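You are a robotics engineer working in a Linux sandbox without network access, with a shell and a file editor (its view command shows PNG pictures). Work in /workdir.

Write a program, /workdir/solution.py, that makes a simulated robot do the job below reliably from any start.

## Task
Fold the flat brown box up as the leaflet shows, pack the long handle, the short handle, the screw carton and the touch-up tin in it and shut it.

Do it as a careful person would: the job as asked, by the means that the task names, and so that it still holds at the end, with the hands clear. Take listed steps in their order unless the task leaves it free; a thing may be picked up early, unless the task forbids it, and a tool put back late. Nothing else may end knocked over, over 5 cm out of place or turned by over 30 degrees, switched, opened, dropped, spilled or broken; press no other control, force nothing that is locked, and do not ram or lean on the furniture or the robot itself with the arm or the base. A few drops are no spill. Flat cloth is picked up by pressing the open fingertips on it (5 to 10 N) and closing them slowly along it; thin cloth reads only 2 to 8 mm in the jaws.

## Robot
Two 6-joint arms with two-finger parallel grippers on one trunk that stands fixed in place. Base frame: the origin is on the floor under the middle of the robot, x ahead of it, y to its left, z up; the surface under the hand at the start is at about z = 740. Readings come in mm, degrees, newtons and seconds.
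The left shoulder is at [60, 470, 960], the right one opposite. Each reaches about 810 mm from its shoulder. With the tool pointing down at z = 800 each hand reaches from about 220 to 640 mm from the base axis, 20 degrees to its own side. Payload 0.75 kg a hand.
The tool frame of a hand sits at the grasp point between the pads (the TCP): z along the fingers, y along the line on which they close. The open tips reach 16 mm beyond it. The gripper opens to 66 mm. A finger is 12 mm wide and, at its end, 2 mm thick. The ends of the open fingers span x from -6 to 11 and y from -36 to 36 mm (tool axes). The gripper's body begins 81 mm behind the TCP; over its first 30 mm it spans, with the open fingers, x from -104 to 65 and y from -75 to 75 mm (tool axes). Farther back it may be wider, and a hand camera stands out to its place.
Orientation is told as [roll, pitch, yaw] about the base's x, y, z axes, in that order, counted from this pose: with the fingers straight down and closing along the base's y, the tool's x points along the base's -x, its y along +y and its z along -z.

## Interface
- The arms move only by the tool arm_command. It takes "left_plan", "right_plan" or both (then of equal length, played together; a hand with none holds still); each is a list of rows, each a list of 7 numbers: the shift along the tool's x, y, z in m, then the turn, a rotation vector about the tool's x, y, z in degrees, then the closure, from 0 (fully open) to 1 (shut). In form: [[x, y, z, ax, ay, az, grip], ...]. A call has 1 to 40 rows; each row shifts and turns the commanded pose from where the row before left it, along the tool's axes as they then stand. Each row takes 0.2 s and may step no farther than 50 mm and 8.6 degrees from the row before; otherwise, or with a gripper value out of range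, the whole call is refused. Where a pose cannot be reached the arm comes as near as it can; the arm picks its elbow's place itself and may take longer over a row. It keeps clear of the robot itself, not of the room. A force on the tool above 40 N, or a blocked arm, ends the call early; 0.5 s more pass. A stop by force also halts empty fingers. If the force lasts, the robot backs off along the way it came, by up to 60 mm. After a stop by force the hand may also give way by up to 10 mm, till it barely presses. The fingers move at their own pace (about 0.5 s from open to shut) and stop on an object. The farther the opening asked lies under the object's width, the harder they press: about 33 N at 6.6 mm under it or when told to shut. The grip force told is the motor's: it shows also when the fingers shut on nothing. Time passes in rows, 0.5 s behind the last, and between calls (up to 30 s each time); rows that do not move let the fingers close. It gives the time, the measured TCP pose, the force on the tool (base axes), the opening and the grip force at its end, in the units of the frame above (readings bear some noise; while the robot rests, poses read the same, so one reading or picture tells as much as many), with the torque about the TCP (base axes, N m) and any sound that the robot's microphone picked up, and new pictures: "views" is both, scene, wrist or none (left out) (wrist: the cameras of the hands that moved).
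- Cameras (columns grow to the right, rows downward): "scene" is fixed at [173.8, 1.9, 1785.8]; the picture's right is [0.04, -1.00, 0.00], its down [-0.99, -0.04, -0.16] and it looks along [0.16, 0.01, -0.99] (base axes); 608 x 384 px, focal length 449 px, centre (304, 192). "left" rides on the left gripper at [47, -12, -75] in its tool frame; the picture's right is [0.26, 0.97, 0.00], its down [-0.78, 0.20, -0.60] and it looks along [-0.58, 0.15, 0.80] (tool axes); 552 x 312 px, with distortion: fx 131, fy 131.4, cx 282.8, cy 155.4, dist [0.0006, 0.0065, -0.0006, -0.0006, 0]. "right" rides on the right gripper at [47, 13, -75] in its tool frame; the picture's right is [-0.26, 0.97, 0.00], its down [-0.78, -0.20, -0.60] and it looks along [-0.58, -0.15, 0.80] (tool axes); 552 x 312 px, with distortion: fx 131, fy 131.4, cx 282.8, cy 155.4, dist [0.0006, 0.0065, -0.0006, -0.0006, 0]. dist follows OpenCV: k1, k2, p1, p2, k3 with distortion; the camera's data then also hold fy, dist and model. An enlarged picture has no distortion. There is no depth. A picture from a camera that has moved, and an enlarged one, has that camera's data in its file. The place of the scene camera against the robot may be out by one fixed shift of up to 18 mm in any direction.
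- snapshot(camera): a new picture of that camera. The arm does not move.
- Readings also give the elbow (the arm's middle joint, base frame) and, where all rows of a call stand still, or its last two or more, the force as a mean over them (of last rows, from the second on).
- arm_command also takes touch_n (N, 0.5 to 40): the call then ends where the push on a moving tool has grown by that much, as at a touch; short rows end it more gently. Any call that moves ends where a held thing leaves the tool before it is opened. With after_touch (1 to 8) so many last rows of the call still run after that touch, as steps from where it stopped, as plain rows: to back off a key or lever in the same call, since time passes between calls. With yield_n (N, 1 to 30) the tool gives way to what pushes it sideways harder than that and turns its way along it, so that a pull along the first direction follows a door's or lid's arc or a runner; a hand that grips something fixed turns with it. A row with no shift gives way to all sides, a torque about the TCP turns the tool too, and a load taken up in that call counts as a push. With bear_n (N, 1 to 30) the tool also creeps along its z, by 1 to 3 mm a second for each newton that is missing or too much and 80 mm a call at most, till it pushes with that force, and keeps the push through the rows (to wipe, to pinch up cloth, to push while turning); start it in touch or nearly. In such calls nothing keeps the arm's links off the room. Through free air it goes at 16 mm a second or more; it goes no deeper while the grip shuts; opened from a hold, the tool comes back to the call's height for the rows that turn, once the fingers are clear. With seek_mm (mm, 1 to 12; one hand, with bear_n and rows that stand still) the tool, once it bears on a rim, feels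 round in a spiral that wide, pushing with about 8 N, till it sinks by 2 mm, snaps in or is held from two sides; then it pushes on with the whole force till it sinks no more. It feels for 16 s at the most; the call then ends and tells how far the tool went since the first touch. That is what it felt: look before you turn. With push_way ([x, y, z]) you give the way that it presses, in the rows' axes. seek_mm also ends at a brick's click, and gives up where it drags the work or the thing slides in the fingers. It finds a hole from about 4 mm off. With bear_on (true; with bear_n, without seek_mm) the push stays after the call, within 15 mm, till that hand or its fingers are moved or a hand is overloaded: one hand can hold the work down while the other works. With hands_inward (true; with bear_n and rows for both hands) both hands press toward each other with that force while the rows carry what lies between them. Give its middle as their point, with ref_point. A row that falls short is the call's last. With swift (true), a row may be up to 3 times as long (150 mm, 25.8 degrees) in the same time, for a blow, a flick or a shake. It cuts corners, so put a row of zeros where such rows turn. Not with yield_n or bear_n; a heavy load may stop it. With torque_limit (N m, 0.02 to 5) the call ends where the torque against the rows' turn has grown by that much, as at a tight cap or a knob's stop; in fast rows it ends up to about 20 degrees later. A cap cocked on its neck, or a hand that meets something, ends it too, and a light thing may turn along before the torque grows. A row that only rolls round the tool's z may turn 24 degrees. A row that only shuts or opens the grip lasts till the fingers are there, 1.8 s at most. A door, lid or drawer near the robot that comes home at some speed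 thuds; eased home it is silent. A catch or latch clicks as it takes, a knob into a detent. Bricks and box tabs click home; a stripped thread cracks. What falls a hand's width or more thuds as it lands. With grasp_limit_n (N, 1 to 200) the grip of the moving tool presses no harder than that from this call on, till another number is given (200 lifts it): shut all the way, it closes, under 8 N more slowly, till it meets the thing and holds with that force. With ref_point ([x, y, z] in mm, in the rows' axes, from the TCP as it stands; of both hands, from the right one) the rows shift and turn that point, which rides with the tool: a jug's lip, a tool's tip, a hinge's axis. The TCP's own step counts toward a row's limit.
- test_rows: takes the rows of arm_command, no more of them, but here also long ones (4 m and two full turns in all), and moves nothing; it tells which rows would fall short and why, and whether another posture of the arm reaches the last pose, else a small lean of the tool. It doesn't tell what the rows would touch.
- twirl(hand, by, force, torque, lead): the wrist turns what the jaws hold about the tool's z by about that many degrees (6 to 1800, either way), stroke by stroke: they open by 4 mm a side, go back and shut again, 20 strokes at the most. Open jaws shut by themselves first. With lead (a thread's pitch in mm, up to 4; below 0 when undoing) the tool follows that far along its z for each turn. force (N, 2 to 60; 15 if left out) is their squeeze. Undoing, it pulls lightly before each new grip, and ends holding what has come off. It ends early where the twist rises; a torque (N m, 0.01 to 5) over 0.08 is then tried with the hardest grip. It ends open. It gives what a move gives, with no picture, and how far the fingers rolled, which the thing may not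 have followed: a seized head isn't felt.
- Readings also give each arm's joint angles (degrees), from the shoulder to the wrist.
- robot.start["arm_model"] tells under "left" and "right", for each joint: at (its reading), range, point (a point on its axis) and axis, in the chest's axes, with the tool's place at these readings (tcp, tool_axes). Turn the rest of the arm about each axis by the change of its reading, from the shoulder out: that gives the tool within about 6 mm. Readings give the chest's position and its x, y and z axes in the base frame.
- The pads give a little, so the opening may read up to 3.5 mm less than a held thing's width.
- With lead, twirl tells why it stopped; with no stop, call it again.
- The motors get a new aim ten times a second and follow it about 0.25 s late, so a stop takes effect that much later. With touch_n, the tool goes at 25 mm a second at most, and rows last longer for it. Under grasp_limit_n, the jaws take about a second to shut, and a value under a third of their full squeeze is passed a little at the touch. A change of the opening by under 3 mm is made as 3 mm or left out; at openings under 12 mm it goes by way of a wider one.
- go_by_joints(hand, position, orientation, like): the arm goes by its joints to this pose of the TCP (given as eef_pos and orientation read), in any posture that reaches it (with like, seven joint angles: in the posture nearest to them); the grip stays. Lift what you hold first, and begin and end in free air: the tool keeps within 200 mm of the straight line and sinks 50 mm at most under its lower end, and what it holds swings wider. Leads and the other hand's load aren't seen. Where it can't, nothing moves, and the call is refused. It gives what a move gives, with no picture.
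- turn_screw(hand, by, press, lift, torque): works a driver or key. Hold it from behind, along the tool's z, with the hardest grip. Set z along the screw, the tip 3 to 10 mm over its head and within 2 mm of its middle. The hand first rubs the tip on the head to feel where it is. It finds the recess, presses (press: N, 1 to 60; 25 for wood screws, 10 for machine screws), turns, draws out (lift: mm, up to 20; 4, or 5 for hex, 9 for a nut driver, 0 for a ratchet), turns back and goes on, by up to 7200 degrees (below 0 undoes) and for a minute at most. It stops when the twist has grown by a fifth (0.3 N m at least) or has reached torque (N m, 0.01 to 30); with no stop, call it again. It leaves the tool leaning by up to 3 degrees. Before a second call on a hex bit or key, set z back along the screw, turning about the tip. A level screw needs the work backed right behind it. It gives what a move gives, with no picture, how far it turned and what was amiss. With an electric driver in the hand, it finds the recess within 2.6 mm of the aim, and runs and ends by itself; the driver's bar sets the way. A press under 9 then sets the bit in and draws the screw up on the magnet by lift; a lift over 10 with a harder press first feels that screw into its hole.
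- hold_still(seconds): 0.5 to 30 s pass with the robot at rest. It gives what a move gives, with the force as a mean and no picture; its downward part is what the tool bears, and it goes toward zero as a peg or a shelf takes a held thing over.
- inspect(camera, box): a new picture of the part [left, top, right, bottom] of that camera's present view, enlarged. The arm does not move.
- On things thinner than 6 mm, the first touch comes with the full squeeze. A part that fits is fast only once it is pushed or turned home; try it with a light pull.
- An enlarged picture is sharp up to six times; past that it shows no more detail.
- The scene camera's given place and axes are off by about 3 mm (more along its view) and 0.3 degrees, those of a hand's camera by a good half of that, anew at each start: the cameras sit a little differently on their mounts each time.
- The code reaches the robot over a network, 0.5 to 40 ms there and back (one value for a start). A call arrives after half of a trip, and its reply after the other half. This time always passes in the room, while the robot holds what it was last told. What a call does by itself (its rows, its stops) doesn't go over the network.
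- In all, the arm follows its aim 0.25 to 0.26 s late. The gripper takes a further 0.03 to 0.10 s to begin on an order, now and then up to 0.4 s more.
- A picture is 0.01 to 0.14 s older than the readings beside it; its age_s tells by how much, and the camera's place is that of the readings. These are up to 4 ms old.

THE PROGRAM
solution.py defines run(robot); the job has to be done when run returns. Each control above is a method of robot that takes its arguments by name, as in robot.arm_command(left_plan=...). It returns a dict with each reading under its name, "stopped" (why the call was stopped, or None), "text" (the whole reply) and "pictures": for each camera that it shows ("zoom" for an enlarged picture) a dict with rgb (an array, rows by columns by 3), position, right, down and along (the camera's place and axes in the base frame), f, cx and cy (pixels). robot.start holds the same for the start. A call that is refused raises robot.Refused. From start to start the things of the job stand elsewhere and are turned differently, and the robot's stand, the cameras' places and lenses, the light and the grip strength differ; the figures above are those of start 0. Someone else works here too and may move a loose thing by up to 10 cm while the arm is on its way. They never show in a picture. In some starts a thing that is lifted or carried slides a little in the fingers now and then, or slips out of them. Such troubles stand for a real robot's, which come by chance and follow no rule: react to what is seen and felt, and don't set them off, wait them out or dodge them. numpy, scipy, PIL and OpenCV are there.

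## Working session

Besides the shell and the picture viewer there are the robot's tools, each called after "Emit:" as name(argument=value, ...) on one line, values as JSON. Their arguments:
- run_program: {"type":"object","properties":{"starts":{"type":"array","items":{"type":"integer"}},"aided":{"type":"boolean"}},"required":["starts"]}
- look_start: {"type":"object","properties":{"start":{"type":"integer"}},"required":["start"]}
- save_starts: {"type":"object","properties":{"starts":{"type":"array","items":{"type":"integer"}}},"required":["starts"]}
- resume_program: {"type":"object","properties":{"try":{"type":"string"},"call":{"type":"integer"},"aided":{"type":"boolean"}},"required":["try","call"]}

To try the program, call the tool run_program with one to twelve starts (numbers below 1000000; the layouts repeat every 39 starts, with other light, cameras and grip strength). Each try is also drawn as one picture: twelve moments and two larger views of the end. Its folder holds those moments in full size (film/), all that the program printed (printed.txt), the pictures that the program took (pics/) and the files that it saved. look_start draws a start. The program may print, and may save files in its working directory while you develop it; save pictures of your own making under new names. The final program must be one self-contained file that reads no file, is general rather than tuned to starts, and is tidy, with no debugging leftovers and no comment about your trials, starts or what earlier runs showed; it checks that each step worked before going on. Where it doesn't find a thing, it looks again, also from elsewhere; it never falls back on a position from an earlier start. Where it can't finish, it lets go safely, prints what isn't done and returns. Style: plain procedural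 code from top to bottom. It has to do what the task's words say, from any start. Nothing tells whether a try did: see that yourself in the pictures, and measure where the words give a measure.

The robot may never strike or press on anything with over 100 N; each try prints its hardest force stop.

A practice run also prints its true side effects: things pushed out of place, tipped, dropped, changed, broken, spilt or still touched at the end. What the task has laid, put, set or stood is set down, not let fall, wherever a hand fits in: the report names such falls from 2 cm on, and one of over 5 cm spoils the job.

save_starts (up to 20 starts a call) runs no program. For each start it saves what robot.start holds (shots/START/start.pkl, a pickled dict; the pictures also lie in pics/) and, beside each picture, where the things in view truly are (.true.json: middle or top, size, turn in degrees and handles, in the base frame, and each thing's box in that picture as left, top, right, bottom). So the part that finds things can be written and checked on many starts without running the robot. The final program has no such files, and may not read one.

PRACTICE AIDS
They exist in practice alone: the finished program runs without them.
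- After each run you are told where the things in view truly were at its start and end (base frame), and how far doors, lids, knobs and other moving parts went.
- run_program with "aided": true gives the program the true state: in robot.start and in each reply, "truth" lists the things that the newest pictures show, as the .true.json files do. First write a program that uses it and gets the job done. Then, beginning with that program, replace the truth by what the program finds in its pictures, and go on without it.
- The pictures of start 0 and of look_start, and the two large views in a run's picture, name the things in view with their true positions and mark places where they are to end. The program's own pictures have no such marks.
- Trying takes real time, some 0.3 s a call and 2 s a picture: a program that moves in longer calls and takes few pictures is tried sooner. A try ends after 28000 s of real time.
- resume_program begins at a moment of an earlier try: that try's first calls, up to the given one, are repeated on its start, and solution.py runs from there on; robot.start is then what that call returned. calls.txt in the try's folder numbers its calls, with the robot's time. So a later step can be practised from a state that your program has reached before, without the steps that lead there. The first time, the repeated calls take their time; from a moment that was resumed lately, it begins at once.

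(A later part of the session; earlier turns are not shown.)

Emit:
run_program(starts=[233,234,235,236,237,238,239,240,241,242])

```text
start 233: the program ran to its end; ended at 1077 s after 449 calls; force stops 0; side effects: none; picture: runs/099_start233/film.png
truly, at the start (base frame, mm): flat brown box middle [378.0, 200.0, 741.0], turned 14.0 degrees; long handle middle [440.0, -78.0, 748.0], turned -163.0 degrees; flat brown box inside top [378.0, 201.0, 743.0], turned 14.0 degrees; short handle middle [301.0, -162.0, 748.0], turned -171.0 degrees; screw carton middle [603.0, -135.0, 750.0], turned -174.0 degrees; touch-up tin middle [421.0, -178.0, 751.0], turned 112.0 degrees; flat brown box front wall middle [407.0, 87.0, 741.0], turned to -0.0 degrees (shut 90.0, open 0.0); flat brown box left front ear middle [286.0, 55.0, 741.0], turned to -0.0 degrees (shut 90.0, open 0.0); flat brown box wall top middle [414.0, 61.0, 741.0], turned to -0.0 degrees (shut 90.0, open 0.0); flat brown box inner wall middle [420.0, 35.0, 741.0], turned to 0.0 degrees (shut 90.0, open 0.0); flat brown box left side middle [256.0, 168.0, 741.0], turned to 0.0 degrees (shut 90.0, open 0.0); flat brown box right front ear middle [529.0, 117.0, 741.0], turned to -0.0 degrees (shut 90.0, open 0.0); flat brown box right side middle [500.0, 231.0, 741.0], turned to 0.0 degrees (shut 90.0, open 0.0); flat brown box back wall middle [350.0, 312.0, 741.0], turned to -0.0 degrees (shut 90.0, open 0.0); flat brown box left back ear middle [228.0, 280.0, 741.0], turned to 0.0 degrees (shut 90.0, open 0.0); flat brown box right back ear middle [471.0, 342.0, 741.0], turned to 0.0 degrees (shut 90.0, open 0.0)
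truly, at the end (base frame, mm): flat brown box middle [414.0, -56.0, 741.0], turned -5.0 degrees; flat brown box inside top [414.0, -54.0, 743.0], turned -5.0 degrees; screw carton middle [387.0, -97.0, 753.0], turned -4.0 degrees; flat brown box wall top middle [406.0, -144.0, 790.0], turned to 82.8 degrees (shut 90.0, open 0.0); flat brown box front wall middle [406.0, -148.0, 766.0], turned to 89.5 degrees (shut 90.0, open 0.0); flat brown box lid flap middle [407.0, -136.0, 769.0], turned to 87.5 degrees (shut 90.0, open 0.0); flat brown box inner wall middle [407.0, -141.0, 767.0], turned to 96.3 degrees (shut 90.0, open 0.0); flat brown box lid middle [414.0, -50.0, 789.0], turned to 92.3 degrees (shut 90.0, open 0.0); flat brown box right lid wing middle [508.0, -60.0, 771.0], turned to 98.0 degrees (shut 90.0, open 0.0); flat brown box right side middle [515.0, -64.0, 766.0], turned to 89.6 degrees (shut 90.0, open 0.0); flat brown box left lid wing middle [318.0, -45.0, 770.0], turned to 93.8 degrees (shut 90.0, open 0.0); flat brown box left side middle [313.0, -48.0, 766.0], turned to 91.5 degrees (shut 90.0, open 0.0); flat brown box back wall middle [421.0, 36.0, 766.0], turned to 88.0 degrees (shut 90.0, open 0.0); flat brown box left back ear middle [347.0, 35.0, 765.0], turned to 96.3 degrees (shut 90.0, open 0.0); leaflet middle [689.0, 146.0, 873.0], turned -103.0 degrees; flat brown box right back ear middle [495.0, 24.0, 766.0], turned to 94.3 degrees (shut 90.0, open 0.0)
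truly, parts that move: flat brown box front wall turns from 90 (shut) to 0 (open) degrees: -0 at the start, -0 to 90.6 on the way, 89.5 at the end; flat brown box left front ear turns from 90 (shut) to 0 (open) degrees: -0 at the start, -25 to 157 on the way, 89.6 at the end; flat brown box wall top turns from 90 (shut) to 0 (open) degrees: -0 at the start, -0 to 86.7 on the way, 82.8 at the end; flat brown box inner wall turns from 90 (shut) to 0 (open) degrees: 0 at the start, 0 to 110.1 on the way, 96.3 at the end; flat brown box left side turns from 90 (shut) to 0 (open) degrees: 0 at the start, 0 to 147.3 on the way, 91.5 at the end; flat brown box right front ear turns from 90 (shut) to 0 (open) degrees: -0 at the start, -20.7 to 148.7 on the way, 89.6 at the end; flat brown box right side turns from 90 (shut) to 0 (open) degrees: 0 at the start, 0 to 145.7 on the way, 89.6 at the end; flat brown box back wall turns from 90 (shut) to 0 (open) degrees: -0 at the start, -0.3 to 90.7 on the way, 88 at the end
The box is folded, packed and shut.

start 234: the program ran to its end; ended at 1033 s after 427 calls; force stops 0; side effects: none; picture: runs/099_start234/film.png
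truly, at the start (base frame, mm): flat brown box middle [444.0, 77.0, 741.0], turned -7.0 degrees; long handle middle [564.0, -198.0, 748.0], turned 90.0 degrees; flat brown box inside top [444.0, 79.0, 743.0], turned -7.0 degrees; short handle middle [334.0, -157.0, 748.0], turned -140.0 degrees; screw carton middle [468.0, -229.0, 750.0], turned 77.0 degrees; touch-up tin middle [293.0, -296.0, 751.0], turned 133.0 degrees; flat brown box left side middle [319.0, 93.0, 741.0], turned to 0.0 degrees (shut 90.0, open 0.0); flat brown box left front ear middle [304.0, -23.0, 741.0], turned to 0.0 degrees (shut 90.0, open 0.0); flat brown box front wall middle [429.0, -38.0, 742.0], turned to 0.0 degrees (shut 90.0, open 0.0); flat brown box wall top middle [426.0, -65.0, 742.0], turned to 0.0 degrees (shut 90.0, open 0.0); flat brown box inner wall middle [422.0, -91.0, 742.0], turned to 0.0 degrees (shut 90.0, open 0.0); flat brown box left back ear middle [334.0, 207.0, 741.0], turned to 0.0 degrees (shut 90.0, open 0.0); flat brown box back wall middle [458.0, 192.0, 741.0], turned to 0.0 degrees (shut 90.0, open 0.0); flat brown box right side middle [568.0, 62.0, 741.0], turned to 0.0 degrees (shut 90.0, open 0.0); flat brown box right front ear middle [553.0, -55.0, 742.0], turned to -0.0 degrees (shut 90.0, open 0.0); flat brown box right back ear middle [583.0, 176.0, 741.0], turned to 0.0 degrees (shut 90.0, open 0.0)
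truly, at the end (base frame, mm): flat brown box middle [402.0, -53.0, 741.0], turned -1.0 degrees; flat brown box inside top [402.0, -51.0, 743.0], turned -1.0 degrees; flat brown box wall top middle [400.0, -141.0, 790.0], turned to 88.8 degrees (shut 90.0, open 0.0); flat brown box front wall middle [400.0, -145.0, 766.0], turned to 89.4 degrees (shut 90.0, open 0.0); flat brown box lid flap middle [400.0, -133.0, 768.0], turned to 87.3 degrees (shut 90.0, open 0.0); flat brown box inner wall middle [400.0, -138.0, 766.0], turned to 90.3 degrees (shut 90.0, open 0.0); flat brown box lid middle [402.0, -46.0, 789.0], turned to 92.5 degrees (shut 90.0, open 0.0); flat brown box right lid wing middle [497.0, -52.0, 770.0], turned to 97.8 degrees (shut 90.0, open 0.0); flat brown box right side middle [504.0, -56.0, 766.0], turned to 89.6 degrees (shut 90.0, open 0.0); flat brown box left lid wing middle [306.0, -47.0, 770.0], turned to 93.0 degrees (shut 90.0, open 0.0); flat brown box left side middle [301.0, -50.0, 766.0], turned to 91.6 degrees (shut 90.0, open 0.0); flat brown box back wall middle [404.0, 39.0, 766.0], turned to 88.1 degrees (shut 90.0, open 0.0); flat brown box left back ear middle [330.0, 34.0, 765.0], turned to 96.4 degrees (shut 90.0, open 0.0); flat brown box right back ear middle [479.0, 31.0, 766.0], turned to 94.8 degrees (shut 90.0, open 0.0); leaflet middle [697.0, 115.0, 873.0], turned -93.0 degrees; packed carton middle [815.0, -352.0, 890.0], turned -95.0 degrees
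truly, parts that move: flat brown box left side turns from 90 (shut) to 0 (open) degrees: 0 at the start, 0 to 148.1 on the way, 91.6 at the end; flat brown box left front ear turns from 90 (shut) to 0 (open) degrees: 0 at the start, -27.2 to 154.5 on the way, 89.6 at the end; flat brown box front wall turns from 90 (shut) to 0 (open) degrees: 0 at the start, 0 to 90.6 on the way, 89.4 at the end; flat brown box wall top turns from 90 (shut) to 0 (open) degrees: 0 at the start, 0 to 97.6 on the way, 88.8 at the end; flat brown box inner wall turns from 90 (shut) to 0 (open) degrees: 0 at the start, 0 to 109.9 on the way, 90.3 at the end; flat brown box left back ear turns from 90 (shut) to 0 (open) degrees: 0 at the start, -27.5 to 172 on the way, 96.4 at the end; flat brown box back wall turns from 90 (shut) to 0 (open) degrees: 0 at the start, -3.2 to 90.7 on the way, 88.1 at the end; flat brown box right side turns from 90 (shut) to 0 (open) degrees: 0 at the start, 0 to 145.3 on the way, 89.6 at the end
The box is folded, packed and shut.

start 235: the program ran to its end; ended at 1011 s after 419 calls; force stops 0; side effects: none; picture: runs/099_start235/film.png
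truly, at the start (base frame, mm): flat brown box middle [360.0, 67.0, 741.0], turned 13.0 degrees; long handle middle [377.0, -172.0, 748.0], turned -3.0 degrees; flat brown box inside top [359.0, 69.0, 743.0], turned 13.0 degrees; short handle middle [263.0, -312.0, 748.0], turned -173.0 degrees; screw carton middle [566.0, -366.0, 750.0], turned 166.0 degrees; touch-up tin middle [467.0, -243.0, 751.0], turned -77.0 degrees; flat brown box front wall middle [386.0, -46.0, 741.0], turned to -0.0 degrees (shut 90.0, open 0.0); flat brown box wall top middle [393.0, -72.0, 741.0], turned to -0.0 degrees (shut 90.0, open 0.0); flat brown box left side middle [237.0, 38.0, 741.0], turned to 0.0 degrees (shut 90.0, open 0.0); flat brown box inner wall middle [399.0, -99.0, 741.0], turned to 0.0 degrees (shut 90.0, open 0.0); flat brown box left front ear middle [264.0, -76.0, 741.0], turned to -0.0 degrees (shut 90.0, open 0.0); flat brown box right side middle [482.0, 96.0, 741.0], turned to 0.0 degrees (shut 90.0, open 0.0); flat brown box right front ear middle [509.0, -18.0, 741.0], turned to -0.0 degrees (shut 90.0, open 0.0); flat brown box back wall middle [333.0, 180.0, 741.0], turned to -0.0 degrees (shut 90.0, open 0.0); flat brown box left back ear middle [211.0, 150.0, 741.0], turned to 0.0 degrees (shut 90.0, open 0.0); flat brown box right back ear middle [455.0, 208.0, 741.0], turned to 0.0 degrees (shut 90.0, open 0.0)
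truly, at the end (base frame, mm): flat brown box middle [404.0, -47.0, 741.0], turned -3.0 degrees; flat brown box inside top [404.0, -46.0, 743.0], turned -3.0 degrees; flat brown box wall top middle [399.0, -136.0, 790.0], turned to 83.4 degrees (shut 90.0, open 0.0); flat brown box front wall middle [399.0, -139.0, 766.0], turned to 89.4 degrees (shut 90.0, open 0.0); flat brown box inner wall middle [400.0, -132.0, 767.0], turned to 95.6 degrees (shut 90.0, open 0.0); flat brown box lid flap middle [400.0, -128.0, 768.0], turned to 87.0 degrees (shut 90.0, open 0.0); flat brown box lid middle [404.0, -41.0, 789.0], turned to 92.7 degrees (shut 90.0, open 0.0); flat brown box right lid wing middle [499.0, -49.0, 770.0], turned to 98.0 degrees (shut 90.0, open 0.0); flat brown box right side middle [505.0, -53.0, 766.0], turned to 90.2 degrees (shut 90.0, open 0.0); flat brown box left lid wing middle [308.0, -39.0, 770.0], turned to 93.0 degrees (shut 90.0, open 0.0); flat brown box left side middle [303.0, -42.0, 766.0], turned to 91.5 degrees (shut 90.0, open 0.0); flat brown box back wall middle [409.0, 45.0, 766.0], turned to 87.8 degrees (shut 90.0, open 0.0); flat brown box left back ear middle [335.0, 42.0, 765.0], turned to 94.5 degrees (shut 90.0, open 0.0); flat brown box right back ear middle [483.0, 35.0, 765.0], turned to 93.7 degrees (shut 90.0, open 0.0); leaflet middle [708.0, 149.0, 873.0], turned -94.0 degrees; packed carton middle [765.0, -402.0, 890.0], turned -95.0 degrees
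truly, parts that move: flat brown box front wall turns from 90 (shut) to 0 (open) degrees: -0 at the start, -0 to 90.5 on the way, 89.4 at the end; flat brown box wall top turns from 90 (shut) to 0 (open) degrees: -0 at the start, -0 to 86.8 on the way, 83.4 at the end; flat brown box left side turns from 90 (shut) to 0 (open) degrees: 0 at the start, 0 to 148.5 on the way, 91.5 at the end; flat brown box inner wall turns from 90 (shut) to 0 (open) degrees: 0 at the start, 0 to 110.4 on the way, 95.6 at the end; flat brown box left front ear turns from 90 (shut) to 0 (open) degrees: -0 at the start, -27.8 to 154.3 on the way, 89.6 at the end; flat brown box right side turns from 90 (shut) to 0 (open) degrees: 0 at the start, 0 to 149 on the way, 90.2 at the end; flat brown box right front ear turns from 90 (shut) to 0 (open) degrees: -0 at the start, -36.2 to 149.3 on the way, 89.6 at the end; flat brown box back wall turns from 90 (shut) to 0 (open) degrees: -0 at the start, -6 to 90.7 on the way, 87.8 at the end
The box is folded, packed and shut.

start 236: the program ran to its end; ended at 1328 s after 683 calls; force stops 11, the hardest at 40 N; side effects: none; picture: runs/099_start236/film.png
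truly, at the start (base frame, mm): flat brown box middle [300.0, 78.0, 741.0], turned -3.0 degrees; long handle middle [261.0, -157.0, 748.0], turned -3.0 degrees; flat brown box inside top [300.0, 79.0, 743.0], turned -3.0 degrees; short handle middle [400.0, -165.0, 748.0], turned 141.0 degrees; screw carton middle [312.0, -252.0, 750.0], turned 0.0 degrees; touch-up tin middle [495.0, -288.0, 751.0], turned -70.0 degrees; flat brown box right side middle [425.0, 71.0, 741.0], turned to 0.0 degrees (shut 90.0, open 0.0); flat brown box front wall middle [294.0, -38.0, 741.0], turned to -0.0 degrees (shut 90.0, open 0.0); flat brown box back wall middle [306.0, 193.0, 741.0], turned to -0.0 degrees (shut 90.0, open 0.0); flat brown box right front ear middle [419.0, -46.0, 741.0], turned to 0.0 degrees (shut 90.0, open 0.0); flat brown box right back ear middle [431.0, 186.0, 741.0], turned to 0.0 degrees (shut 90.0, open 0.0); flat brown box wall top middle [292.0, -65.0, 741.0], turned to -0.0 degrees (shut 90.0, open 0.0); flat brown box left side middle [174.0, 84.0, 741.0], turned to 0.0 degrees (shut 90.0, open 0.0); flat brown box inner wall middle [291.0, -92.0, 741.0], turned to -0.0 degrees (shut 90.0, open 0.0); flat brown box left front ear middle [168.0, -33.0, 742.0], turned to -0.0 degrees (shut 90.0, open 0.0); flat brown box left back ear middle [181.0, 200.0, 741.0], turned to 0.0 degrees (shut 90.0, open 0.0)
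truly, at the end (base frame, mm): flat brown box middle [399.0, -61.0, 741.0], turned -4.0 degrees; long handle middle [400.0, -7.0, 751.0], turned 175.0 degrees; flat brown box inside top [399.0, -59.0, 743.0], turned -4.0 degrees; short handle middle [369.0, -57.0, 751.0], turned -4.0 degrees; screw carton middle [372.0, -103.0, 753.0], turned 176.0 degrees; touch-up tin middle [577.0, -252.0, 751.0], turned -76.0 degrees; flat brown box lid flap middle [421.0, 259.0, 760.0], turned to 67.2 degrees (shut 90.0, open 0.0); flat brown box left lid wing middle [320.0, 175.0, 760.0], turned to 95.5 degrees (shut 90.0, open 0.0); flat brown box wall top middle [393.0, -149.0, 789.0], turned to 90.9 degrees (shut 90.0, open 0.0); flat brown box lid middle [415.0, 165.0, 742.0], turned to -0.7 degrees (shut 90.0, open 0.0); flat brown box right lid wing middle [509.0, 162.0, 760.0], turned to 98.2 degrees (shut 90.0, open 0.0); flat brown box front wall middle [393.0, -152.0, 766.0], turned to 89.4 degrees (shut 90.0, open 0.0); flat brown box inner wall middle [393.0, -145.0, 766.0], turned to 88.2 degrees (shut 90.0, open 0.0); flat brown box back wall middle [407.0, 55.0, 742.0], turned to 0.5 degrees (shut 90.0, open 0.0); flat brown box right side middle [501.0, -68.0, 766.0], turned to 89.5 degrees (shut 90.0, open 0.0); packed carton middle [716.0, -352.0, 890.0], turned -96.0 degrees
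truly, parts that move: flat brown box right side turns from 90 (shut) to 0 (open) degrees: 0 at the start, 0 to 151.6 on the way, 89.5 at the end; flat brown box front wall turns from 90 (shut) to 0 (open) degrees: -0 at the start, -0 to 90.6 on the way, 89.4 at the end; flat brown box back wall turns from 90 (shut) to 0 (open) degrees: -0 at the start, -3.8 to 18.8 on the way, 0.5 at the end; flat brown box right front ear turns from 90 (shut) to 0 (open) degrees: 0 at the start, -45.4 to 151.8 on the way, 89.6 at the end; flat brown box right back ear turns from 90 (shut) to 0 (open) degrees: 0 at the start, -45.4 to 172 on the way, 94.9 at the end; flat brown box wall top turns from 90 (shut) to 0 (open) degrees: -0 at the start, -0 to 97.4 on the way, 90.9 at the end; flat brown box left side turns from 90 (shut) to 0 (open) degrees: 0 at the start, 0 to 148.6 on the way, 91.6 at the end; flat brown box inner wall turns from 90 (shut) to 0 (open) degrees: -0 at the start, -0 to 109.8 on the way, 88.2 at the end
Moving the touch-up tin: the jaws did not close on the touch-up tin
Moving the touch-up tin: stopped in row 9 (right hand): the force on the tool passed its limit at 40 N (the readings are from after the stop); the commanded pose is now the measured one
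Moving the touch-up tin: stopped in row 9 (right hand): the force on the tool passed its limit at 40 N (the readings are from after the stop); the commanded pose is now the measured one
Moving the touch-up tin: stopped in row 8 (right hand): the force on the tool passed its limit at 40 N (the readings are from after the stop); the commanded pose is now the measured one
Moving the touch-up tin: stopped in row 9 (right hand): the force on the tool passed its limit at 40 N (the readings are from after the stop); the commanded pose is now the measured one
Moving the touch-up tin: stopped in row 7 (right hand): the force on the tool passed its limit at 40 N (the readings are from after the stop); the commanded pose is now the measured one
Moving the touch-up tin: stopped in row 9 (right hand): the force on the tool passed its limit at 40 N (the readings are from after the stop); the commanded pose is now the measured one
Moving the touch-up tin: stopped in row 9 (right hand): the force on the tool passed its limit at 40 N (the readings are from after the stop); the commanded pose is now the measured one
Moving the touch-up tin: stopped in row 7 (right hand): the force on the tool passed its limit at 40 N (the readings are from after the stop); the commanded pose is now the measured one
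Moving the touch-up tin: stopped in row 8 (right hand): the force on the tool passed its limit at 40 N (the readings are from after the stop); the commanded pose is now the measured one
Moving the touch-up tin: stopped in row 9 (right hand): the force on the tool passed its limit at 40 N (the readings are from after the stop); the commanded pose is now the measured one
Moving the touch-up tin: stopped in row 7 (right hand): the force on the tool passed its limit at 40 N (the readings are from after the stop); the commanded pose is now the measured one
Stopped: could not pack the touch-up tin. Not done: packing the parts, shutting the lid.

start 237: the program ran to its end; ended at 1050 s after 439 calls; force stops 0; side effects: none; picture: runs/099_start237/film.png
truly, at the start (base frame, mm): flat brown box middle [390.0, 8.0, 741.0], turned -2.0 degrees; long handle middle [390.0, -291.0, 748.0], turned 86.0 degrees; flat brown box inside top [390.0, 10.0, 743.0], turned -2.0 degrees; short handle middle [464.0, -269.0, 748.0], turned -97.0 degrees; screw carton middle [571.0, -197.0, 750.0], turned -23.0 degrees; touch-up tin middle [543.0, -325.0, 751.0], turned 74.0 degrees; flat brown box left side middle [264.0, 12.0, 741.0], turned to 0.0 degrees (shut 90.0, open 0.0); flat brown box back wall middle [393.0, 124.0, 741.0], turned to -0.0 degrees (shut 90.0, open 0.0); flat brown box left back ear middle [268.0, 127.0, 741.0], turned to 0.0 degrees (shut 90.0, open 0.0); flat brown box front wall middle [386.0, -108.0, 741.0], turned to -0.0 degrees (shut 90.0, open 0.0); flat brown box left front ear middle [260.0, -105.0, 741.0], turned to -0.0 degrees (shut 90.0, open 0.0); flat brown box right side middle [515.0, 4.0, 741.0], turned to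 0.0 degrees (shut 90.0, open 0.0); flat brown box wall top middle [385.0, -135.0, 741.0], turned to -0.0 degrees (shut 90.0, open 0.0); flat brown box right back ear middle [519.0, 119.0, 741.0], turned to 0.0 degrees (shut 90.0, open 0.0); flat brown box lid middle [397.0, 234.0, 741.0], turned to 0.0 degrees (shut 90.0, open 0.0); flat brown box inner wall middle [384.0, -162.0, 741.0], turned to 0.0 degrees (shut 90.0, open 0.0)
truly, at the end (base frame, mm): flat brown box middle [395.0, -60.0, 741.0], turned -1.0 degrees; flat brown box inside top [395.0, -58.0, 743.0], turned -1.0 degrees; short handle middle [360.0, -63.0, 751.0], turned -1.0 degrees; flat brown box wall top middle [395.0, -148.0, 790.0], turned to 83.6 degrees (shut 90.0, open 0.0); flat brown box lid flap middle [395.0, -140.0, 770.0], turned to 87.8 degrees (shut 90.0, open 0.0); flat brown box front wall middle [395.0, -152.0, 766.0], turned to 89.4 degrees (shut 90.0, open 0.0); flat brown box inner wall middle [395.0, -144.0, 767.0], turned to 95.5 degrees (shut 90.0, open 0.0); flat brown box lid middle [396.0, -53.0, 790.0], turned to 91.9 degrees (shut 90.0, open 0.0); flat brown box right lid wing middle [490.0, -57.0, 771.0], turned to 98.1 degrees (shut 90.0, open 0.0); flat brown box left lid wing middle [299.0, -55.0, 771.0], turned to 93.0 degrees (shut 90.0, open 0.0); flat brown box right side middle [497.0, -61.0, 766.0], turned to 89.6 degrees (shut 90.0, open 0.0); flat brown box left side middle [295.0, -59.0, 766.0], turned to 91.5 degrees (shut 90.0, open 0.0); flat brown box back wall middle [396.0, 33.0, 766.0], turned to 87.9 degrees (shut 90.0, open 0.0); flat brown box left back ear middle [322.0, 27.0, 765.0], turned to 95.3 degrees (shut 90.0, open 0.0); flat brown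 box right back ear middle [471.0, 26.0, 766.0], turned to 93.9 degrees (shut 90.0, open 0.0); leaflet middle [741.0, -51.0, 873.0], turned -92.0 degrees
truly, parts that move: flat brown box left side turns from 90 (shut) to 0 (open) degrees: 0 at the start, 0 to 148.4 on the way, 91.5 at the end; flat brown box back wall turns from 90 (shut) to 0 (open) degrees: -0 at the start, -3.6 to 90.7 on the way, 87.9 at the end; flat brown box left back ear turns from 90 (shut) to 0 (open) degrees: 0 at the start, -27.9 to 172 on the way, 95.3 at the end; flat brown box front wall turns from 90 (shut) to 0 (open) degrees: -0 at the start, -0 to 90.6 on the way, 89.4 at the end; flat brown box left front ear turns from 90 (shut) to 0 (open) degrees: -0 at the start, -27.8 to 156.7 on the way, 89.6 at the end; flat brown box right side turns from 90 (shut) to 0 (open) degrees: 0 at the start, 0 to 146.1 on the way, 89.6 at the end; flat brown box wall top turns from 90 (shut) to 0 (open) degrees: -0 at the start, -0 to 88.8 on the way, 83.6 at the end; flat brown box right back ear turns from 90 (shut) to 0 (open) degrees: 0 at the start, -22.1 to 172 on the way, 93.9 at the end
Moving the screw carton: the screw carton is not where it was
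The box is folded, packed and shut.

start 238: the program ran to its end; ended at 1088 s after 456 calls; force stops 0; side effects: none; picture: runs/099_start238/film.png
truly, at the start (base frame, mm): flat brown box middle [359.0, 159.0, 741.0], turned -4.0 degrees; long handle middle [402.0, -208.0, 748.0], turned -148.0 degrees; flat brown box inside top [359.0, 160.0, 743.0], turned -4.0 degrees; short handle middle [524.0, -124.0, 748.0], turned 98.0 degrees; touch-up tin middle [391.0, -83.0, 751.0], turned -168.0 degrees; flat brown box front wall middle [351.0, 43.0, 741.0], turned to -0.0 degrees (shut 90.0, open 0.0); flat brown box left side middle [233.0, 167.0, 741.0], turned to 0.0 degrees (shut 90.0, open 0.0); flat brown box wall top middle [349.0, 16.0, 741.0], turned to -0.0 degrees (shut 90.0, open 0.0); flat brown box left front ear middle [226.0, 50.0, 741.0], turned to -0.0 degrees (shut 90.0, open 0.0); flat brown box inner wall middle [347.0, -11.0, 741.0], turned to 0.0 degrees (shut 90.0, open 0.0); flat brown box back wall middle [366.0, 274.0, 741.0], turned to -0.0 degrees (shut 90.0, open 0.0); flat brown box right side middle [484.0, 150.0, 741.0], turned to 0.0 degrees (shut 90.0, open 0.0); flat brown box right front ear middle [476.0, 33.0, 741.0], turned to -0.0 degrees (shut 90.0, open 0.0); flat brown box left back ear middle [241.0, 282.0, 741.0], turned to 0.0 degrees (shut 90.0, open 0.0); flat brown box right back ear middle [492.0, 265.0, 741.0], turned to 0.0 degrees (shut 90.0, open 0.0); leaflet middle [651.0, 184.0, 873.0], turned -90.0 degrees
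truly, at the end (base frame, mm): flat brown box middle [401.0, -49.0, 741.0], turned -3.0 degrees; flat brown box inside top [401.0, -47.0, 743.0], turned -3.0 degrees; flat brown box wall top middle [396.0, -137.0, 790.0], turned to 84.8 degrees (shut 90.0, open 0.0); flat brown box front wall middle [396.0, -140.0, 766.0], turned to 89.4 degrees (shut 90.0, open 0.0); flat brown box lid flap middle [396.0, -129.0, 768.0], turned to 87.1 degrees (shut 90.0, open 0.0); flat brown box inner wall middle [396.0, -133.0, 767.0], turned to 94.3 degrees (shut 90.0, open 0.0); flat brown box lid middle [401.0, -42.0, 789.0], turned to 92.7 degrees (shut 90.0, open 0.0); flat brown box right lid wing middle [495.0, -50.0, 770.0], turned to 98.0 degrees (shut 90.0, open 0.0); flat brown box right side middle [502.0, -54.0, 766.0], turned to 89.5 degrees (shut 90.0, open 0.0); flat brown box left lid wing middle [305.0, -40.0, 770.0], turned to 92.0 degrees (shut 90.0, open 0.0); flat brown box left side middle [300.0, -43.0, 766.0], turned to 91.6 degrees (shut 90.0, open 0.0); leaflet middle [655.0, 184.0, 873.0], turned -91.0 degrees; flat brown box back wall middle [406.0, 44.0, 766.0], turned to 87.8 degrees (shut 90.0, open 0.0); flat brown box left back ear middle [332.0, 41.0, 765.0], turned to 94.4 degrees (shut 90.0, open 0.0); flat brown box right back ear middle [480.0, 34.0, 766.0], turned to 91.9 degrees (shut 90.0, open 0.0); packed carton middle [765.0, -352.0, 890.0], turned -95.0 degrees
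truly, parts that move: flat brown box front wall turns from 90 (shut) to 0 (open) degrees: -0 at the start, -0 to 90.6 on the way, 89.4 at the end; flat brown box left side turns from 90 (shut) to 0 (open) degrees: 0 at the start, 0 to 148.6 on the way, 91.6 at the end; flat brown box wall top turns from 90 (shut) to 0 (open) degrees: -0 at the start, -0 to 90.2 on the way, 84.8 at the end; flat brown box left front ear turns from 90 (shut) to 0 (open) degrees: -0 at the start, -28 to 155.5 on the way, 89.6 at the end; flat brown box inner wall turns from 90 (shut) to 0 (open) degrees: 0 at the start, 0 to 108.9 on the way, 94.3 at the end; flat brown box back wall turns from 90 (shut) to 0 (open) degrees: -0 at the start, -1.9 to 90.8 on the way, 87.8 at the end; flat brown box right side turns from 90 (shut) to 0 (open) degrees: 0 at the start, 0 to 145.3 on the way, 89.5 at the end; flat brown box right front ear turns from 90 (shut) to 0 (open) degrees: -0 at the start, -19.4 to 149.9 on the way, 89.6 at the end
The box is folded, packed and shut.

start 239: the program ran to its end; ended at 342 s after 182 calls; force stops 0; side effects: none; picture: runs/099_start239/film.png
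truly, at the start (base frame, mm): flat brown box middle [387.0, 150.0, 741.0], turned -11.0 degrees; long handle middle [363.0, -80.0, 748.0], turned 174.0 degrees; flat brown box inside top [388.0, 152.0, 743.0], turned -11.0 degrees; short handle middle [400.0, -178.0, 748.0], turned -88.0 degrees; screw carton middle [573.0, -2.0, 750.0], turned -25.0 degrees; touch-up tin middle [546.0, -143.0, 751.0], turned 180.0 degrees; flat brown box front wall middle [366.0, 37.0, 741.0], turned to -0.0 degrees (shut 90.0, open 0.0); flat brown box left side middle [264.0, 174.0, 741.0], turned to 0.0 degrees (shut 90.0, open 0.0); flat brown box wall top middle [361.0, 10.0, 741.0], turned to -0.0 degrees (shut 90.0, open 0.0); flat brown box left front ear middle [242.0, 58.0, 741.0], turned to -0.0 degrees (shut 90.0, open 0.0); flat brown box inner wall middle [356.0, -17.0, 741.0], turned to 0.0 degrees (shut 90.0, open 0.0); flat brown box back wall middle [409.0, 264.0, 741.0], turned to -0.0 degrees (shut 90.0, open 0.0); flat brown box right side middle [511.0, 127.0, 741.0], turned to 0.0 degrees (shut 90.0, open 0.0); flat brown box right front ear middle [489.0, 12.0, 741.0], turned to -0.0 degrees (shut 90.0, open 0.0); flat brown box left back ear middle [285.0, 287.0, 741.0], turned to 0.0 degrees (shut 90.0, open 0.0); flat brown box right back ear middle [532.0, 241.0, 741.0], turned to 0.0 degrees (shut 90.0, open 0.0)
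truly, at the end (base frame, mm): flat brown box middle [387.0, 150.0, 741.0], turned -11.0 degrees; long handle middle [284.0, -346.0, 748.0], turned -91.0 degrees; flat brown box inside top [388.0, 152.0, 743.0], turned -11.0 degrees; short handle middle [312.0, -224.0, 748.0], turned 180.0 degrees; screw carton middle [573.0, -2.0, 750.0], turned -25.0 degrees; touch-up tin middle [546.0, -143.0, 751.0], turned 180.0 degrees; flat brown box lid middle [429.0, 373.0, 741.0], turned to 0.0 degrees (shut 90.0, open 0.0); flat brown box left lid wing middle [316.0, 397.0, 741.0], turned to 0.0 degrees (shut 90.0, open 0.0); flat brown box lid flap middle [448.0, 477.0, 741.0], turned to 0.0 degrees (shut 90.0, open 0.0); flat brown box back wall middle [409.0, 264.0, 741.0], turned to -0.0 degrees (shut 90.0, open 0.0); flat brown box left back ear middle [285.0, 287.0, 741.0], turned to 0.0 degrees (shut 90.0, open 0.0); flat brown box right lid wing middle [543.0, 355.0, 741.0], turned to 0.0 degrees (shut 90.0, open 0.0); flat brown box right back ear middle [532.0, 241.0, 741.0], turned to 0.0 degrees (shut 90.0, open 0.0); flat brown box left side middle [264.0, 174.0, 741.0], turned to 0.0 degrees (shut 90.0, open 0.0); flat brown box right side middle [511.0, 127.0, 741.0], turned to 0.0 degrees (shut 90.0, open 0.0); flat brown box inner wall middle [356.0, -17.0, 741.0], turned to 0.0 degrees (shut 90.0, open 0.0)
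truly, parts that move: flat brown box front wall turns from 90 (shut) to 0 (open) degrees: -0 at the start, -0 to -0 on the way, -0 at the end; flat brown box left side turns from 90 (shut) to 0 (open) degrees: 0 at the start, 0 to 0 on the way, 0 at the end; flat brown box wall top turns from 90 (shut) to 0 (open) degrees: -0 at the start, -0 to -0 on the way, -0 at the end; flat brown box left front ear turns from 90 (shut) to 0 (open) degrees: -0 at the start, -0 to -0 on the way, -0 at the end; flat brown box inner wall turns from 90 (shut) to 0 (open) degrees: 0 at the start, 0 to 0 on the way, 0 at the end; flat brown box back wall turns from 90 (shut) to 0 (open) degrees: -0 at the start, -0 to -0 on the way, -0 at the end; flat brown box right side turns from 90 (shut) to 0 (open) degrees: 0 at the start, 0 to 0 on the way, 0 at the end; flat brown box right front ear turns from 90 (shut) to 0 (open) degrees: -0 at the start, -0 to -0 on the way, -0 at the end
Moving the long handle: the jaws did not close on the long handle
Moving the screw carton: the right hand cannot go that way
Moving the screw carton: the right hand cannot go that way
Moving the screw carton: the right hand cannot go that way
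Moving the screw carton: the right hand cannot go that way
Moving the screw carton: the right hand cannot go that way
Moving the screw carton: the right hand cannot go that way
Stopped: the parts could not be moved out of the way. Not done: getting the flat box into place, folding the sides up, folding the ears in, rolling the front wall over, folding the wings up, folding the flap up, packing the parts, shutting the lid.

start 240: the program ran to its end; ended at 980 s after 408 calls; force stops 0; side effects: none; picture: runs/099_start240/film.png
truly, at the start (base frame, mm): flat brown box middle [332.0, 63.0, 741.0], turned 15.0 degrees; long handle middle [454.0, -336.0, 748.0], turned -175.0 degrees; flat brown box inside top [332.0, 65.0, 743.0], turned 15.0 degrees; short handle middle [312.0, -359.0, 748.0], turned 129.0 degrees; screw carton middle [453.0, -228.0, 750.0], turned 65.0 degrees; touch-up tin middle [385.0, -239.0, 751.0], turned 27.0 degrees; flat brown box front wall middle [362.0, -49.0, 741.0], turned to -0.0 degrees (shut 90.0, open 0.0); flat brown box right side middle [453.0, 96.0, 741.0], turned to 0.0 degrees (shut 90.0, open 0.0); flat brown box wall top middle [370.0, -75.0, 741.0], turned to -0.0 degrees (shut 90.0, open 0.0); flat brown box back wall middle [302.0, 175.0, 741.0], turned to -0.0 degrees (shut 90.0, open 0.0); flat brown box left side middle [211.0, 30.0, 741.0], turned to 0.0 degrees (shut 90.0, open 0.0); flat brown box right front ear middle [484.0, -18.0, 741.0], turned to -0.0 degrees (shut 90.0, open 0.0); flat brown box inner wall middle [377.0, -101.0, 741.0], turned to -0.0 degrees (shut 90.0, open 0.0); flat brown box left front ear middle [242.0, -83.0, 741.0], turned to -0.0 degrees (shut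 90.0, open 0.0); flat brown box right back ear middle [423.0, 207.0, 741.0], turned to 0.0 degrees (shut 90.0, open 0.0); flat brown box left back ear middle [181.0, 141.0, 741.0], turned to 0.0 degrees (shut 90.0, open 0.0)
truly, at the end (base frame, mm): flat brown box middle [397.0, -63.0, 741.0], turned -2.0 degrees; flat brown box inside top [397.0, -61.0, 743.0], turned -2.0 degrees; flat brown box wall top middle [393.0, -152.0, 790.0], turned to 87.7 degrees (shut 90.0, open 0.0); flat brown box front wall middle [393.0, -155.0, 766.0], turned to 89.4 degrees (shut 90.0, open 0.0); flat brown box lid flap middle [393.0, -143.0, 769.0], turned to 87.2 degrees (shut 90.0, open 0.0); flat brown box inner wall middle [393.0, -148.0, 766.0], turned to 91.4 degrees (shut 90.0, open 0.0); flat brown box lid middle [397.0, -56.0, 789.0], turned to 92.5 degrees (shut 90.0, open 0.0); flat brown box right lid wing middle [492.0, -63.0, 770.0], turned to 97.0 degrees (shut 90.0, open 0.0); flat brown box left lid wing middle [301.0, -55.0, 770.0], turned to 92.6 degrees (shut 90.0, open 0.0); flat brown box right side middle [498.0, -67.0, 766.0], turned to 89.6 degrees (shut 90.0, open 0.0); flat brown box left side middle [296.0, -59.0, 766.0], turned to 91.6 degrees (shut 90.0, open 0.0); flat brown box back wall middle [401.0, 29.0, 766.0], turned to 87.9 degrees (shut 90.0, open 0.0); flat brown box left back ear middle [326.0, 26.0, 765.0], turned to 94.8 degrees (shut 90.0, open 0.0); flat brown box right back ear middle [475.0, 20.0, 766.0], turned to 93.3 degrees (shut 90.0, open 0.0); leaflet middle [738.0, 118.0, 873.0], turned -92.0 degrees; packed carton middle [765.0, -402.0, 890.0], turned -95.0 degrees
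truly, parts that move: flat brown box front wall turns from 90 (shut) to 0 (open) degrees: -0 at the start, -0 to 90.6 on the way, 89.4 at the end; flat brown box right side turns from 90 (shut) to 0 (open) degrees: 0 at the start, 0 to 145.9 on the way, 89.6 at the end; flat brown box wall top turns from 90 (shut) to 0 (open) degrees: -0 at the start, -0 to 96.7 on the way, 87.7 at the end; flat brown box back wall turns from 90 (shut) to 0 (open) degrees: -0 at the start, -2.1 to 90.7 on the way, 87.9 at the end; flat brown box left side turns from 90 (shut) to 0 (open) degrees: 0 at the start, 0 to 148.7 on the way, 91.6 at the end; flat brown box right front ear turns from 90 (shut) to 0 (open) degrees: -0 at the start, -21.3 to 148.5 on the way, 89.6 at the end; flat brown box inner wall turns from 90 (shut) to 0 (open) degrees: -0 at the start, -0 to 110.1 on the way, 91.4 at the end; flat brown box left front ear turns from 90 (shut) to 0 (open) degrees: -0 at the start, -28.1 to 156.5 on the way, 89.6 at the end
The box is folded, packed and shut.

start 241: the program ran to its end; ended at 1153 s after 487 calls; force stops 0; side effects: none; picture: runs/099_start241/film.png
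truly, at the start (base frame, mm): flat brown box middle [451.0, 159.0, 741.0], turned 31.0 degrees; long handle middle [353.0, -78.0, 748.0], turned 16.0 degrees; flat brown box inside top [450.0, 160.0, 743.0], turned 31.0 degrees; short handle middle [385.0, -224.0, 748.0], turned -72.0 degrees; screw carton middle [520.0, -193.0, 750.0], turned -7.0 degrees; touch-up tin middle [473.0, -95.0, 751.0], turned -73.0 degrees; flat brown box left front ear middle [404.0, -7.0, 741.0], turned to -0.0 degrees (shut 90.0, open 0.0); flat brown box left side middle [343.0, 94.0, 741.0], turned to 0.0 degrees (shut 90.0, open 0.0); flat brown box left back ear middle [284.0, 192.0, 741.0], turned to 0.0 degrees (shut 90.0, open 0.0); flat brown box inner wall middle [539.0, 13.0, 741.0], turned to 0.0 degrees (shut 90.0, open 0.0); flat brown box wall top middle [525.0, 36.0, 741.0], turned to -0.0 degrees (shut 90.0, open 0.0); flat brown box back wall middle [391.0, 258.0, 741.0], turned to -0.0 degrees (shut 90.0, open 0.0); flat brown box left lid wing middle [233.0, 295.0, 741.0], turned to 0.0 degrees (shut 90.0, open 0.0); flat brown box front wall middle [511.0, 60.0, 741.0], turned to -0.0 degrees (shut 90.0, open 0.0); flat brown box lid middle [334.0, 352.0, 741.0], turned to 0.0 degrees (shut 90.0, open 0.0)
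truly, at the end (base frame, mm): flat brown box middle [398.0, -66.0, 741.0], turned -2.0 degrees; flat brown box inside top [398.0, -64.0, 743.0], turned -2.0 degrees; short handle middle [369.0, -63.0, 751.0], turned -3.0 degrees; flat brown box wall top middle [394.0, -155.0, 790.0], turned to 82.7 degrees (shut 90.0, open 0.0); flat brown box front wall middle [394.0, -158.0, 766.0], turned to 89.5 degrees (shut 90.0, open 0.0); flat brown box inner wall middle [395.0, -151.0, 767.0], turned to 96.4 degrees (shut 90.0, open 0.0); flat brown box lid flap middle [395.0, -147.0, 768.0], turned to 87.3 degrees (shut 90.0, open 0.0); flat brown box lid middle [398.0, -60.0, 788.0], turned to 92.6 degrees (shut 90.0, open 0.0); flat brown box right lid wing middle [493.0, -67.0, 770.0], turned to 98.3 degrees (shut 90.0, open 0.0); flat brown box right side middle [500.0, -70.0, 766.0], turned to 89.7 degrees (shut 90.0, open 0.0); flat brown box left lid wing middle [302.0, -59.0, 770.0], turned to 91.9 degrees (shut 90.0, open 0.0); flat brown box left side middle [297.0, -62.0, 766.0], turned to 91.5 degrees (shut 90.0, open 0.0); flat brown box back wall middle [402.0, 26.0, 766.0], turned to 88.2 degrees (shut 90.0, open 0.0); flat brown box left back ear middle [328.0, 22.0, 765.0], turned to 96.9 degrees (shut 90.0, open 0.0); flat brown box right back ear middle [476.0, 16.0, 766.0], turned to 95.6 degrees (shut 90.0, open 0.0); leaflet middle [766.0, 284.0, 873.0], turned -83.0 degrees
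truly, parts that move: flat brown box left front ear turns from 90 (shut) to 0 (open) degrees: -0 at the start, -29.4 to 155.8 on the way, 89.6 at the end; flat brown box left side turns from 90 (shut) to 0 (open) degrees: 0 at the start, 0 to 149.1 on the way, 91.5 at the end; flat brown box left back ear turns from 90 (shut) to 0 (open) degrees: 0 at the start, -29.7 to 172 on the way, 96.9 at the end; flat brown box inner wall turns from 90 (shut) to 0 (open) degrees: 0 at the start, 0 to 110.8 on the way, 96.4 at the end; flat brown box wall top turns from 90 (shut) to 0 (open) degrees: -0 at the start, -0 to 85.7 on the way, 82.7 at the end; flat brown box back wall turns from 90 (shut) to 0 (open) degrees: -0 at the start, -1.4 to 90.8 on the way, 88.2 at the end; flat brown box left lid wing turns from 90 (shut) to 0 (open) degrees: 0 at the start, 0 to 172 on the way, 91.9 at the end; flat brown box front wall turns from 90 (shut) to 0 (open) degrees: -0 at the start, -0 to 90.6 on the way, 89.5 at the end
Moving the touch-up tin: the jaws did not close on the touch-up tin
The box is folded, packed and shut.

start 242: the program ran to its end; ended at 1079 s after 448 calls; force stops 0; side effects: none; picture: runs/099_start242/film.png
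truly, at the start (base frame, mm): flat brown box middle [405.0, 210.0, 741.0], turned 26.0 degrees; long handle middle [368.0, -108.0, 748.0], turned -139.0 degrees; flat brown box inside top [404.0, 212.0, 743.0], turned 26.0 degrees; short handle middle [391.0, -306.0, 748.0], turned -168.0 degrees; screw carton middle [545.0, -50.0, 750.0], turned 141.0 degrees; touch-up tin middle [659.0, -137.0, 751.0], turned -151.0 degrees; flat brown box left side middle [292.0, 155.0, 741.0], turned to 0.0 degrees (shut 90.0, open 0.0); flat brown box front wall middle [455.0, 106.0, 741.0], turned to -0.0 degrees (shut 90.0, open 0.0); flat brown box back wall middle [354.0, 314.0, 741.0], turned to -0.0 degrees (shut 90.0, open 0.0); flat brown box left front ear middle [343.0, 50.0, 741.0], turned to -0.0 degrees (shut 90.0, open 0.0); flat brown box wall top middle [467.0, 81.0, 741.0], turned to -0.0 degrees (shut 90.0, open 0.0); flat brown box left back ear middle [242.0, 259.0, 741.0], turned to 0.0 degrees (shut 90.0, open 0.0); flat brown box right side middle [518.0, 265.0, 741.0], turned to 0.0 degrees (shut 90.0, open 0.0); flat brown box inner wall middle [479.0, 57.0, 741.0], turned to -0.0 degrees (shut 90.0, open 0.0); flat brown box right front ear middle [569.0, 159.0, 741.0], turned to -0.0 degrees (shut 90.0, open 0.0); flat brown box right back ear middle [467.0, 369.0, 741.0], turned to 0.0 degrees (shut 90.0, open 0.0)
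truly, at the end (base frame, mm): flat brown box middle [397.0, -60.0, 741.0], turned -5.0 degrees; long handle middle [400.0, -8.0, 751.0], turned 174.0 degrees; flat brown box inside top [398.0, -58.0, 743.0], turned -5.0 degrees; flat brown box wall top middle [389.0, -148.0, 790.0], turned to 82.4 degrees (shut 90.0, open 0.0); flat brown box front wall middle [389.0, -151.0, 766.0], turned to 89.5 degrees (shut 90.0, open 0.0); flat brown box inner wall middle [389.0, -144.0, 767.0], turned to 96.6 degrees (shut 90.0, open 0.0); flat brown box lid flap middle [390.0, -140.0, 767.0], turned to 87.2 degrees (shut 90.0, open 0.0); flat brown box right front ear middle [461.0, -154.0, 766.0], turned to 89.6 degrees (shut 90.0, open 0.0); flat brown box lid middle [398.0, -53.0, 788.0], turned to 92.7 degrees (shut 90.0, open 0.0); flat brown box right lid wing middle [492.0, -65.0, 770.0], turned to 98.1 degrees (shut 90.0, open 0.0); flat brown box right side middle [499.0, -69.0, 766.0], turned to 89.6 degrees (shut 90.0, open 0.0); flat brown box left lid wing middle [302.0, -47.0, 769.0], turned to 92.7 degrees (shut 90.0, open 0.0); flat brown box left side middle [297.0, -50.0, 766.0], turned to 91.5 degrees (shut 90.0, open 0.0); flat brown box back wall middle [406.0, 32.0, 766.0], turned to 88.2 degrees (shut 90.0, open 0.0); flat brown box left back ear middle [332.0, 32.0, 765.0], turned to 96.8 degrees (shut 90.0, open 0.0); flat brown box right back ear middle [480.0, 19.0, 766.0], turned to 95.5 degrees (shut 90.0, open 0.0)
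truly, parts that move: flat brown box left side turns from 90 (shut) to 0 (open) degrees: 0 at the start, 0 to 148.2 on the way, 91.5 at the end; flat brown box front wall turns from 90 (shut) to 0 (open) degrees: -0 at the start, -0 to 90.6 on the way, 89.5 at the end; flat brown box back wall turns from 90 (shut) to 0 (open) degrees: -0 at the start, -6.1 to 90.7 on the way, 88.2 at the end; flat brown box left front ear turns from 90 (shut) to 0 (open) degrees: -0 at the start, -27.1 to 158 on the way, 89.6 at the end; flat brown box wall top turns from 90 (shut) to 0 (open) degrees: -0 at the start, -0 to 87.1 on the way, 82.4 at the end; flat brown box left back ear turns from 90 (shut) to 0 (open) degrees: 0 at the start, -27.4 to 172 on the way, 96.8 at the end; flat brown box right side turns from 90 (shut) to 0 (open) degrees: 0 at the start, 0 to 145.9 on the way, 89.6 at the end; flat brown box inner wall turns from 90 (shut) to 0 (open) degrees: -0 at the start, -0 to 110.8 on the way, 96.6 at the end
The box is folded, packed and shut.
```

```bash
cd /workdir && cp solution.py fallback_099.py && ls runs/099_start236 runs/099_start239 && ls runs/099_start236/pics | wc -l && sed -n 425,520p runs/099_start236/calls.txt | cut -c1-220
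```

```text
runs/099_start236:
calls.txt
film
film.png
pics
printed.txt
solution.py

runs/099_start239:
calls.txt
film
film.png
pics
printed.txt
solution.py
508
425 961.0 s arm_command
426 961.0 s inspect
427 963.8 s arm_command
428 964.7 s arm_command
429 965.6 s arm_command
430 967.0 s arm_command
431 968.3 s arm_command
432 970.0 s arm_command
433 975.9 s arm_command
434 976.7 s go_by_joints
435 977.4 s go_by_joints
436 978.1 s arm_command
437 978.1 s inspect
438 978.5 s inspect
439 978.7 s inspect
440 983.8 s arm_command
441 983.8 s inspect
442 988.1 s arm_command
443 988.1 s inspect
444 988.2 s inspect
445 990.5 s arm_command
446 990.5 s inspect
447 991.5 s test_rows
448 991.5 s test_rows
449 995.2 s arm_command
450 995.2 s inspect
451 997.6 s arm_command
452 998.6 s arm_command
453 999.5 s arm_command
454 1000.8 s arm_command
455 1002.1 s arm_command
456 1004.0 s arm_command
457 1010.0 s arm_command
458 1010.7 s go_by_joints
459 1011.5 s go_by_joints
460 1012.2 s arm_command
461 1012.2 s inspect
462 1012.5 s inspect
463 1012.8 s inspect
464 1018.0 s arm_command
465 1018.0 s inspect
466 1022.3 s arm_command
467 1022.3 s inspect
468 1022.5 s inspect
469 1025.0 s arm_command
470 1025.0 s inspect
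471 1029.1 s arm_command
472 1029.2 s inspect
473 1033.4 s arm_command
474 1033.4 s inspect
475 1033.7 s inspect
476 1036.0 s arm_command
477 1036.0 s inspect
478 1037.4 s test_rows
479 1037.4 s test_rows
480 1041.1 s arm_command
481 1041.1 s inspect
482 1043.9 s arm_command
483 1044.8 s arm_command
484 1045.7 s arm_command
485 1047.0 s arm_command
486 1048.4 s arm_command
487 1050.1 s arm_command
488 1055.8 s arm_command
489 1056.6 s go_by_joints
490 1057.3 s go_by_joints
491 1058.0 s arm_command
492 1058.0 s inspect
493 1058.3 s inspect
494 1058.6 s inspect
495 1064.2 s arm_command
496 1064.2 s inspect
497 1068.4 s arm_command
498 1068.4 s inspect
499 1068.6 s inspect
500 1071.0 s arm_command
501 1071.0 s inspect
502 1072.6 s test_rows
503 1072.6 s test_rows
504 1076.5 s arm_command
505 1076.5 s inspect
506 1078.9 s arm_command
507 1079.8 s arm_command
508 1080.7 s arm_command
509 1082.0 s arm_command
510 1083.3 s arm_command
511 1085.0 s arm_command
512 1091.0 s arm_command
513 1091.7 s go_by_joints
514 1092.5 s go_by_joints
515 1093.2 s arm_command
516 1093.2 s inspect
517 1093.4 s inspect
518 1093.7 s inspect
519 1098.8 s arm_command
520 1098.8 s inspect
```

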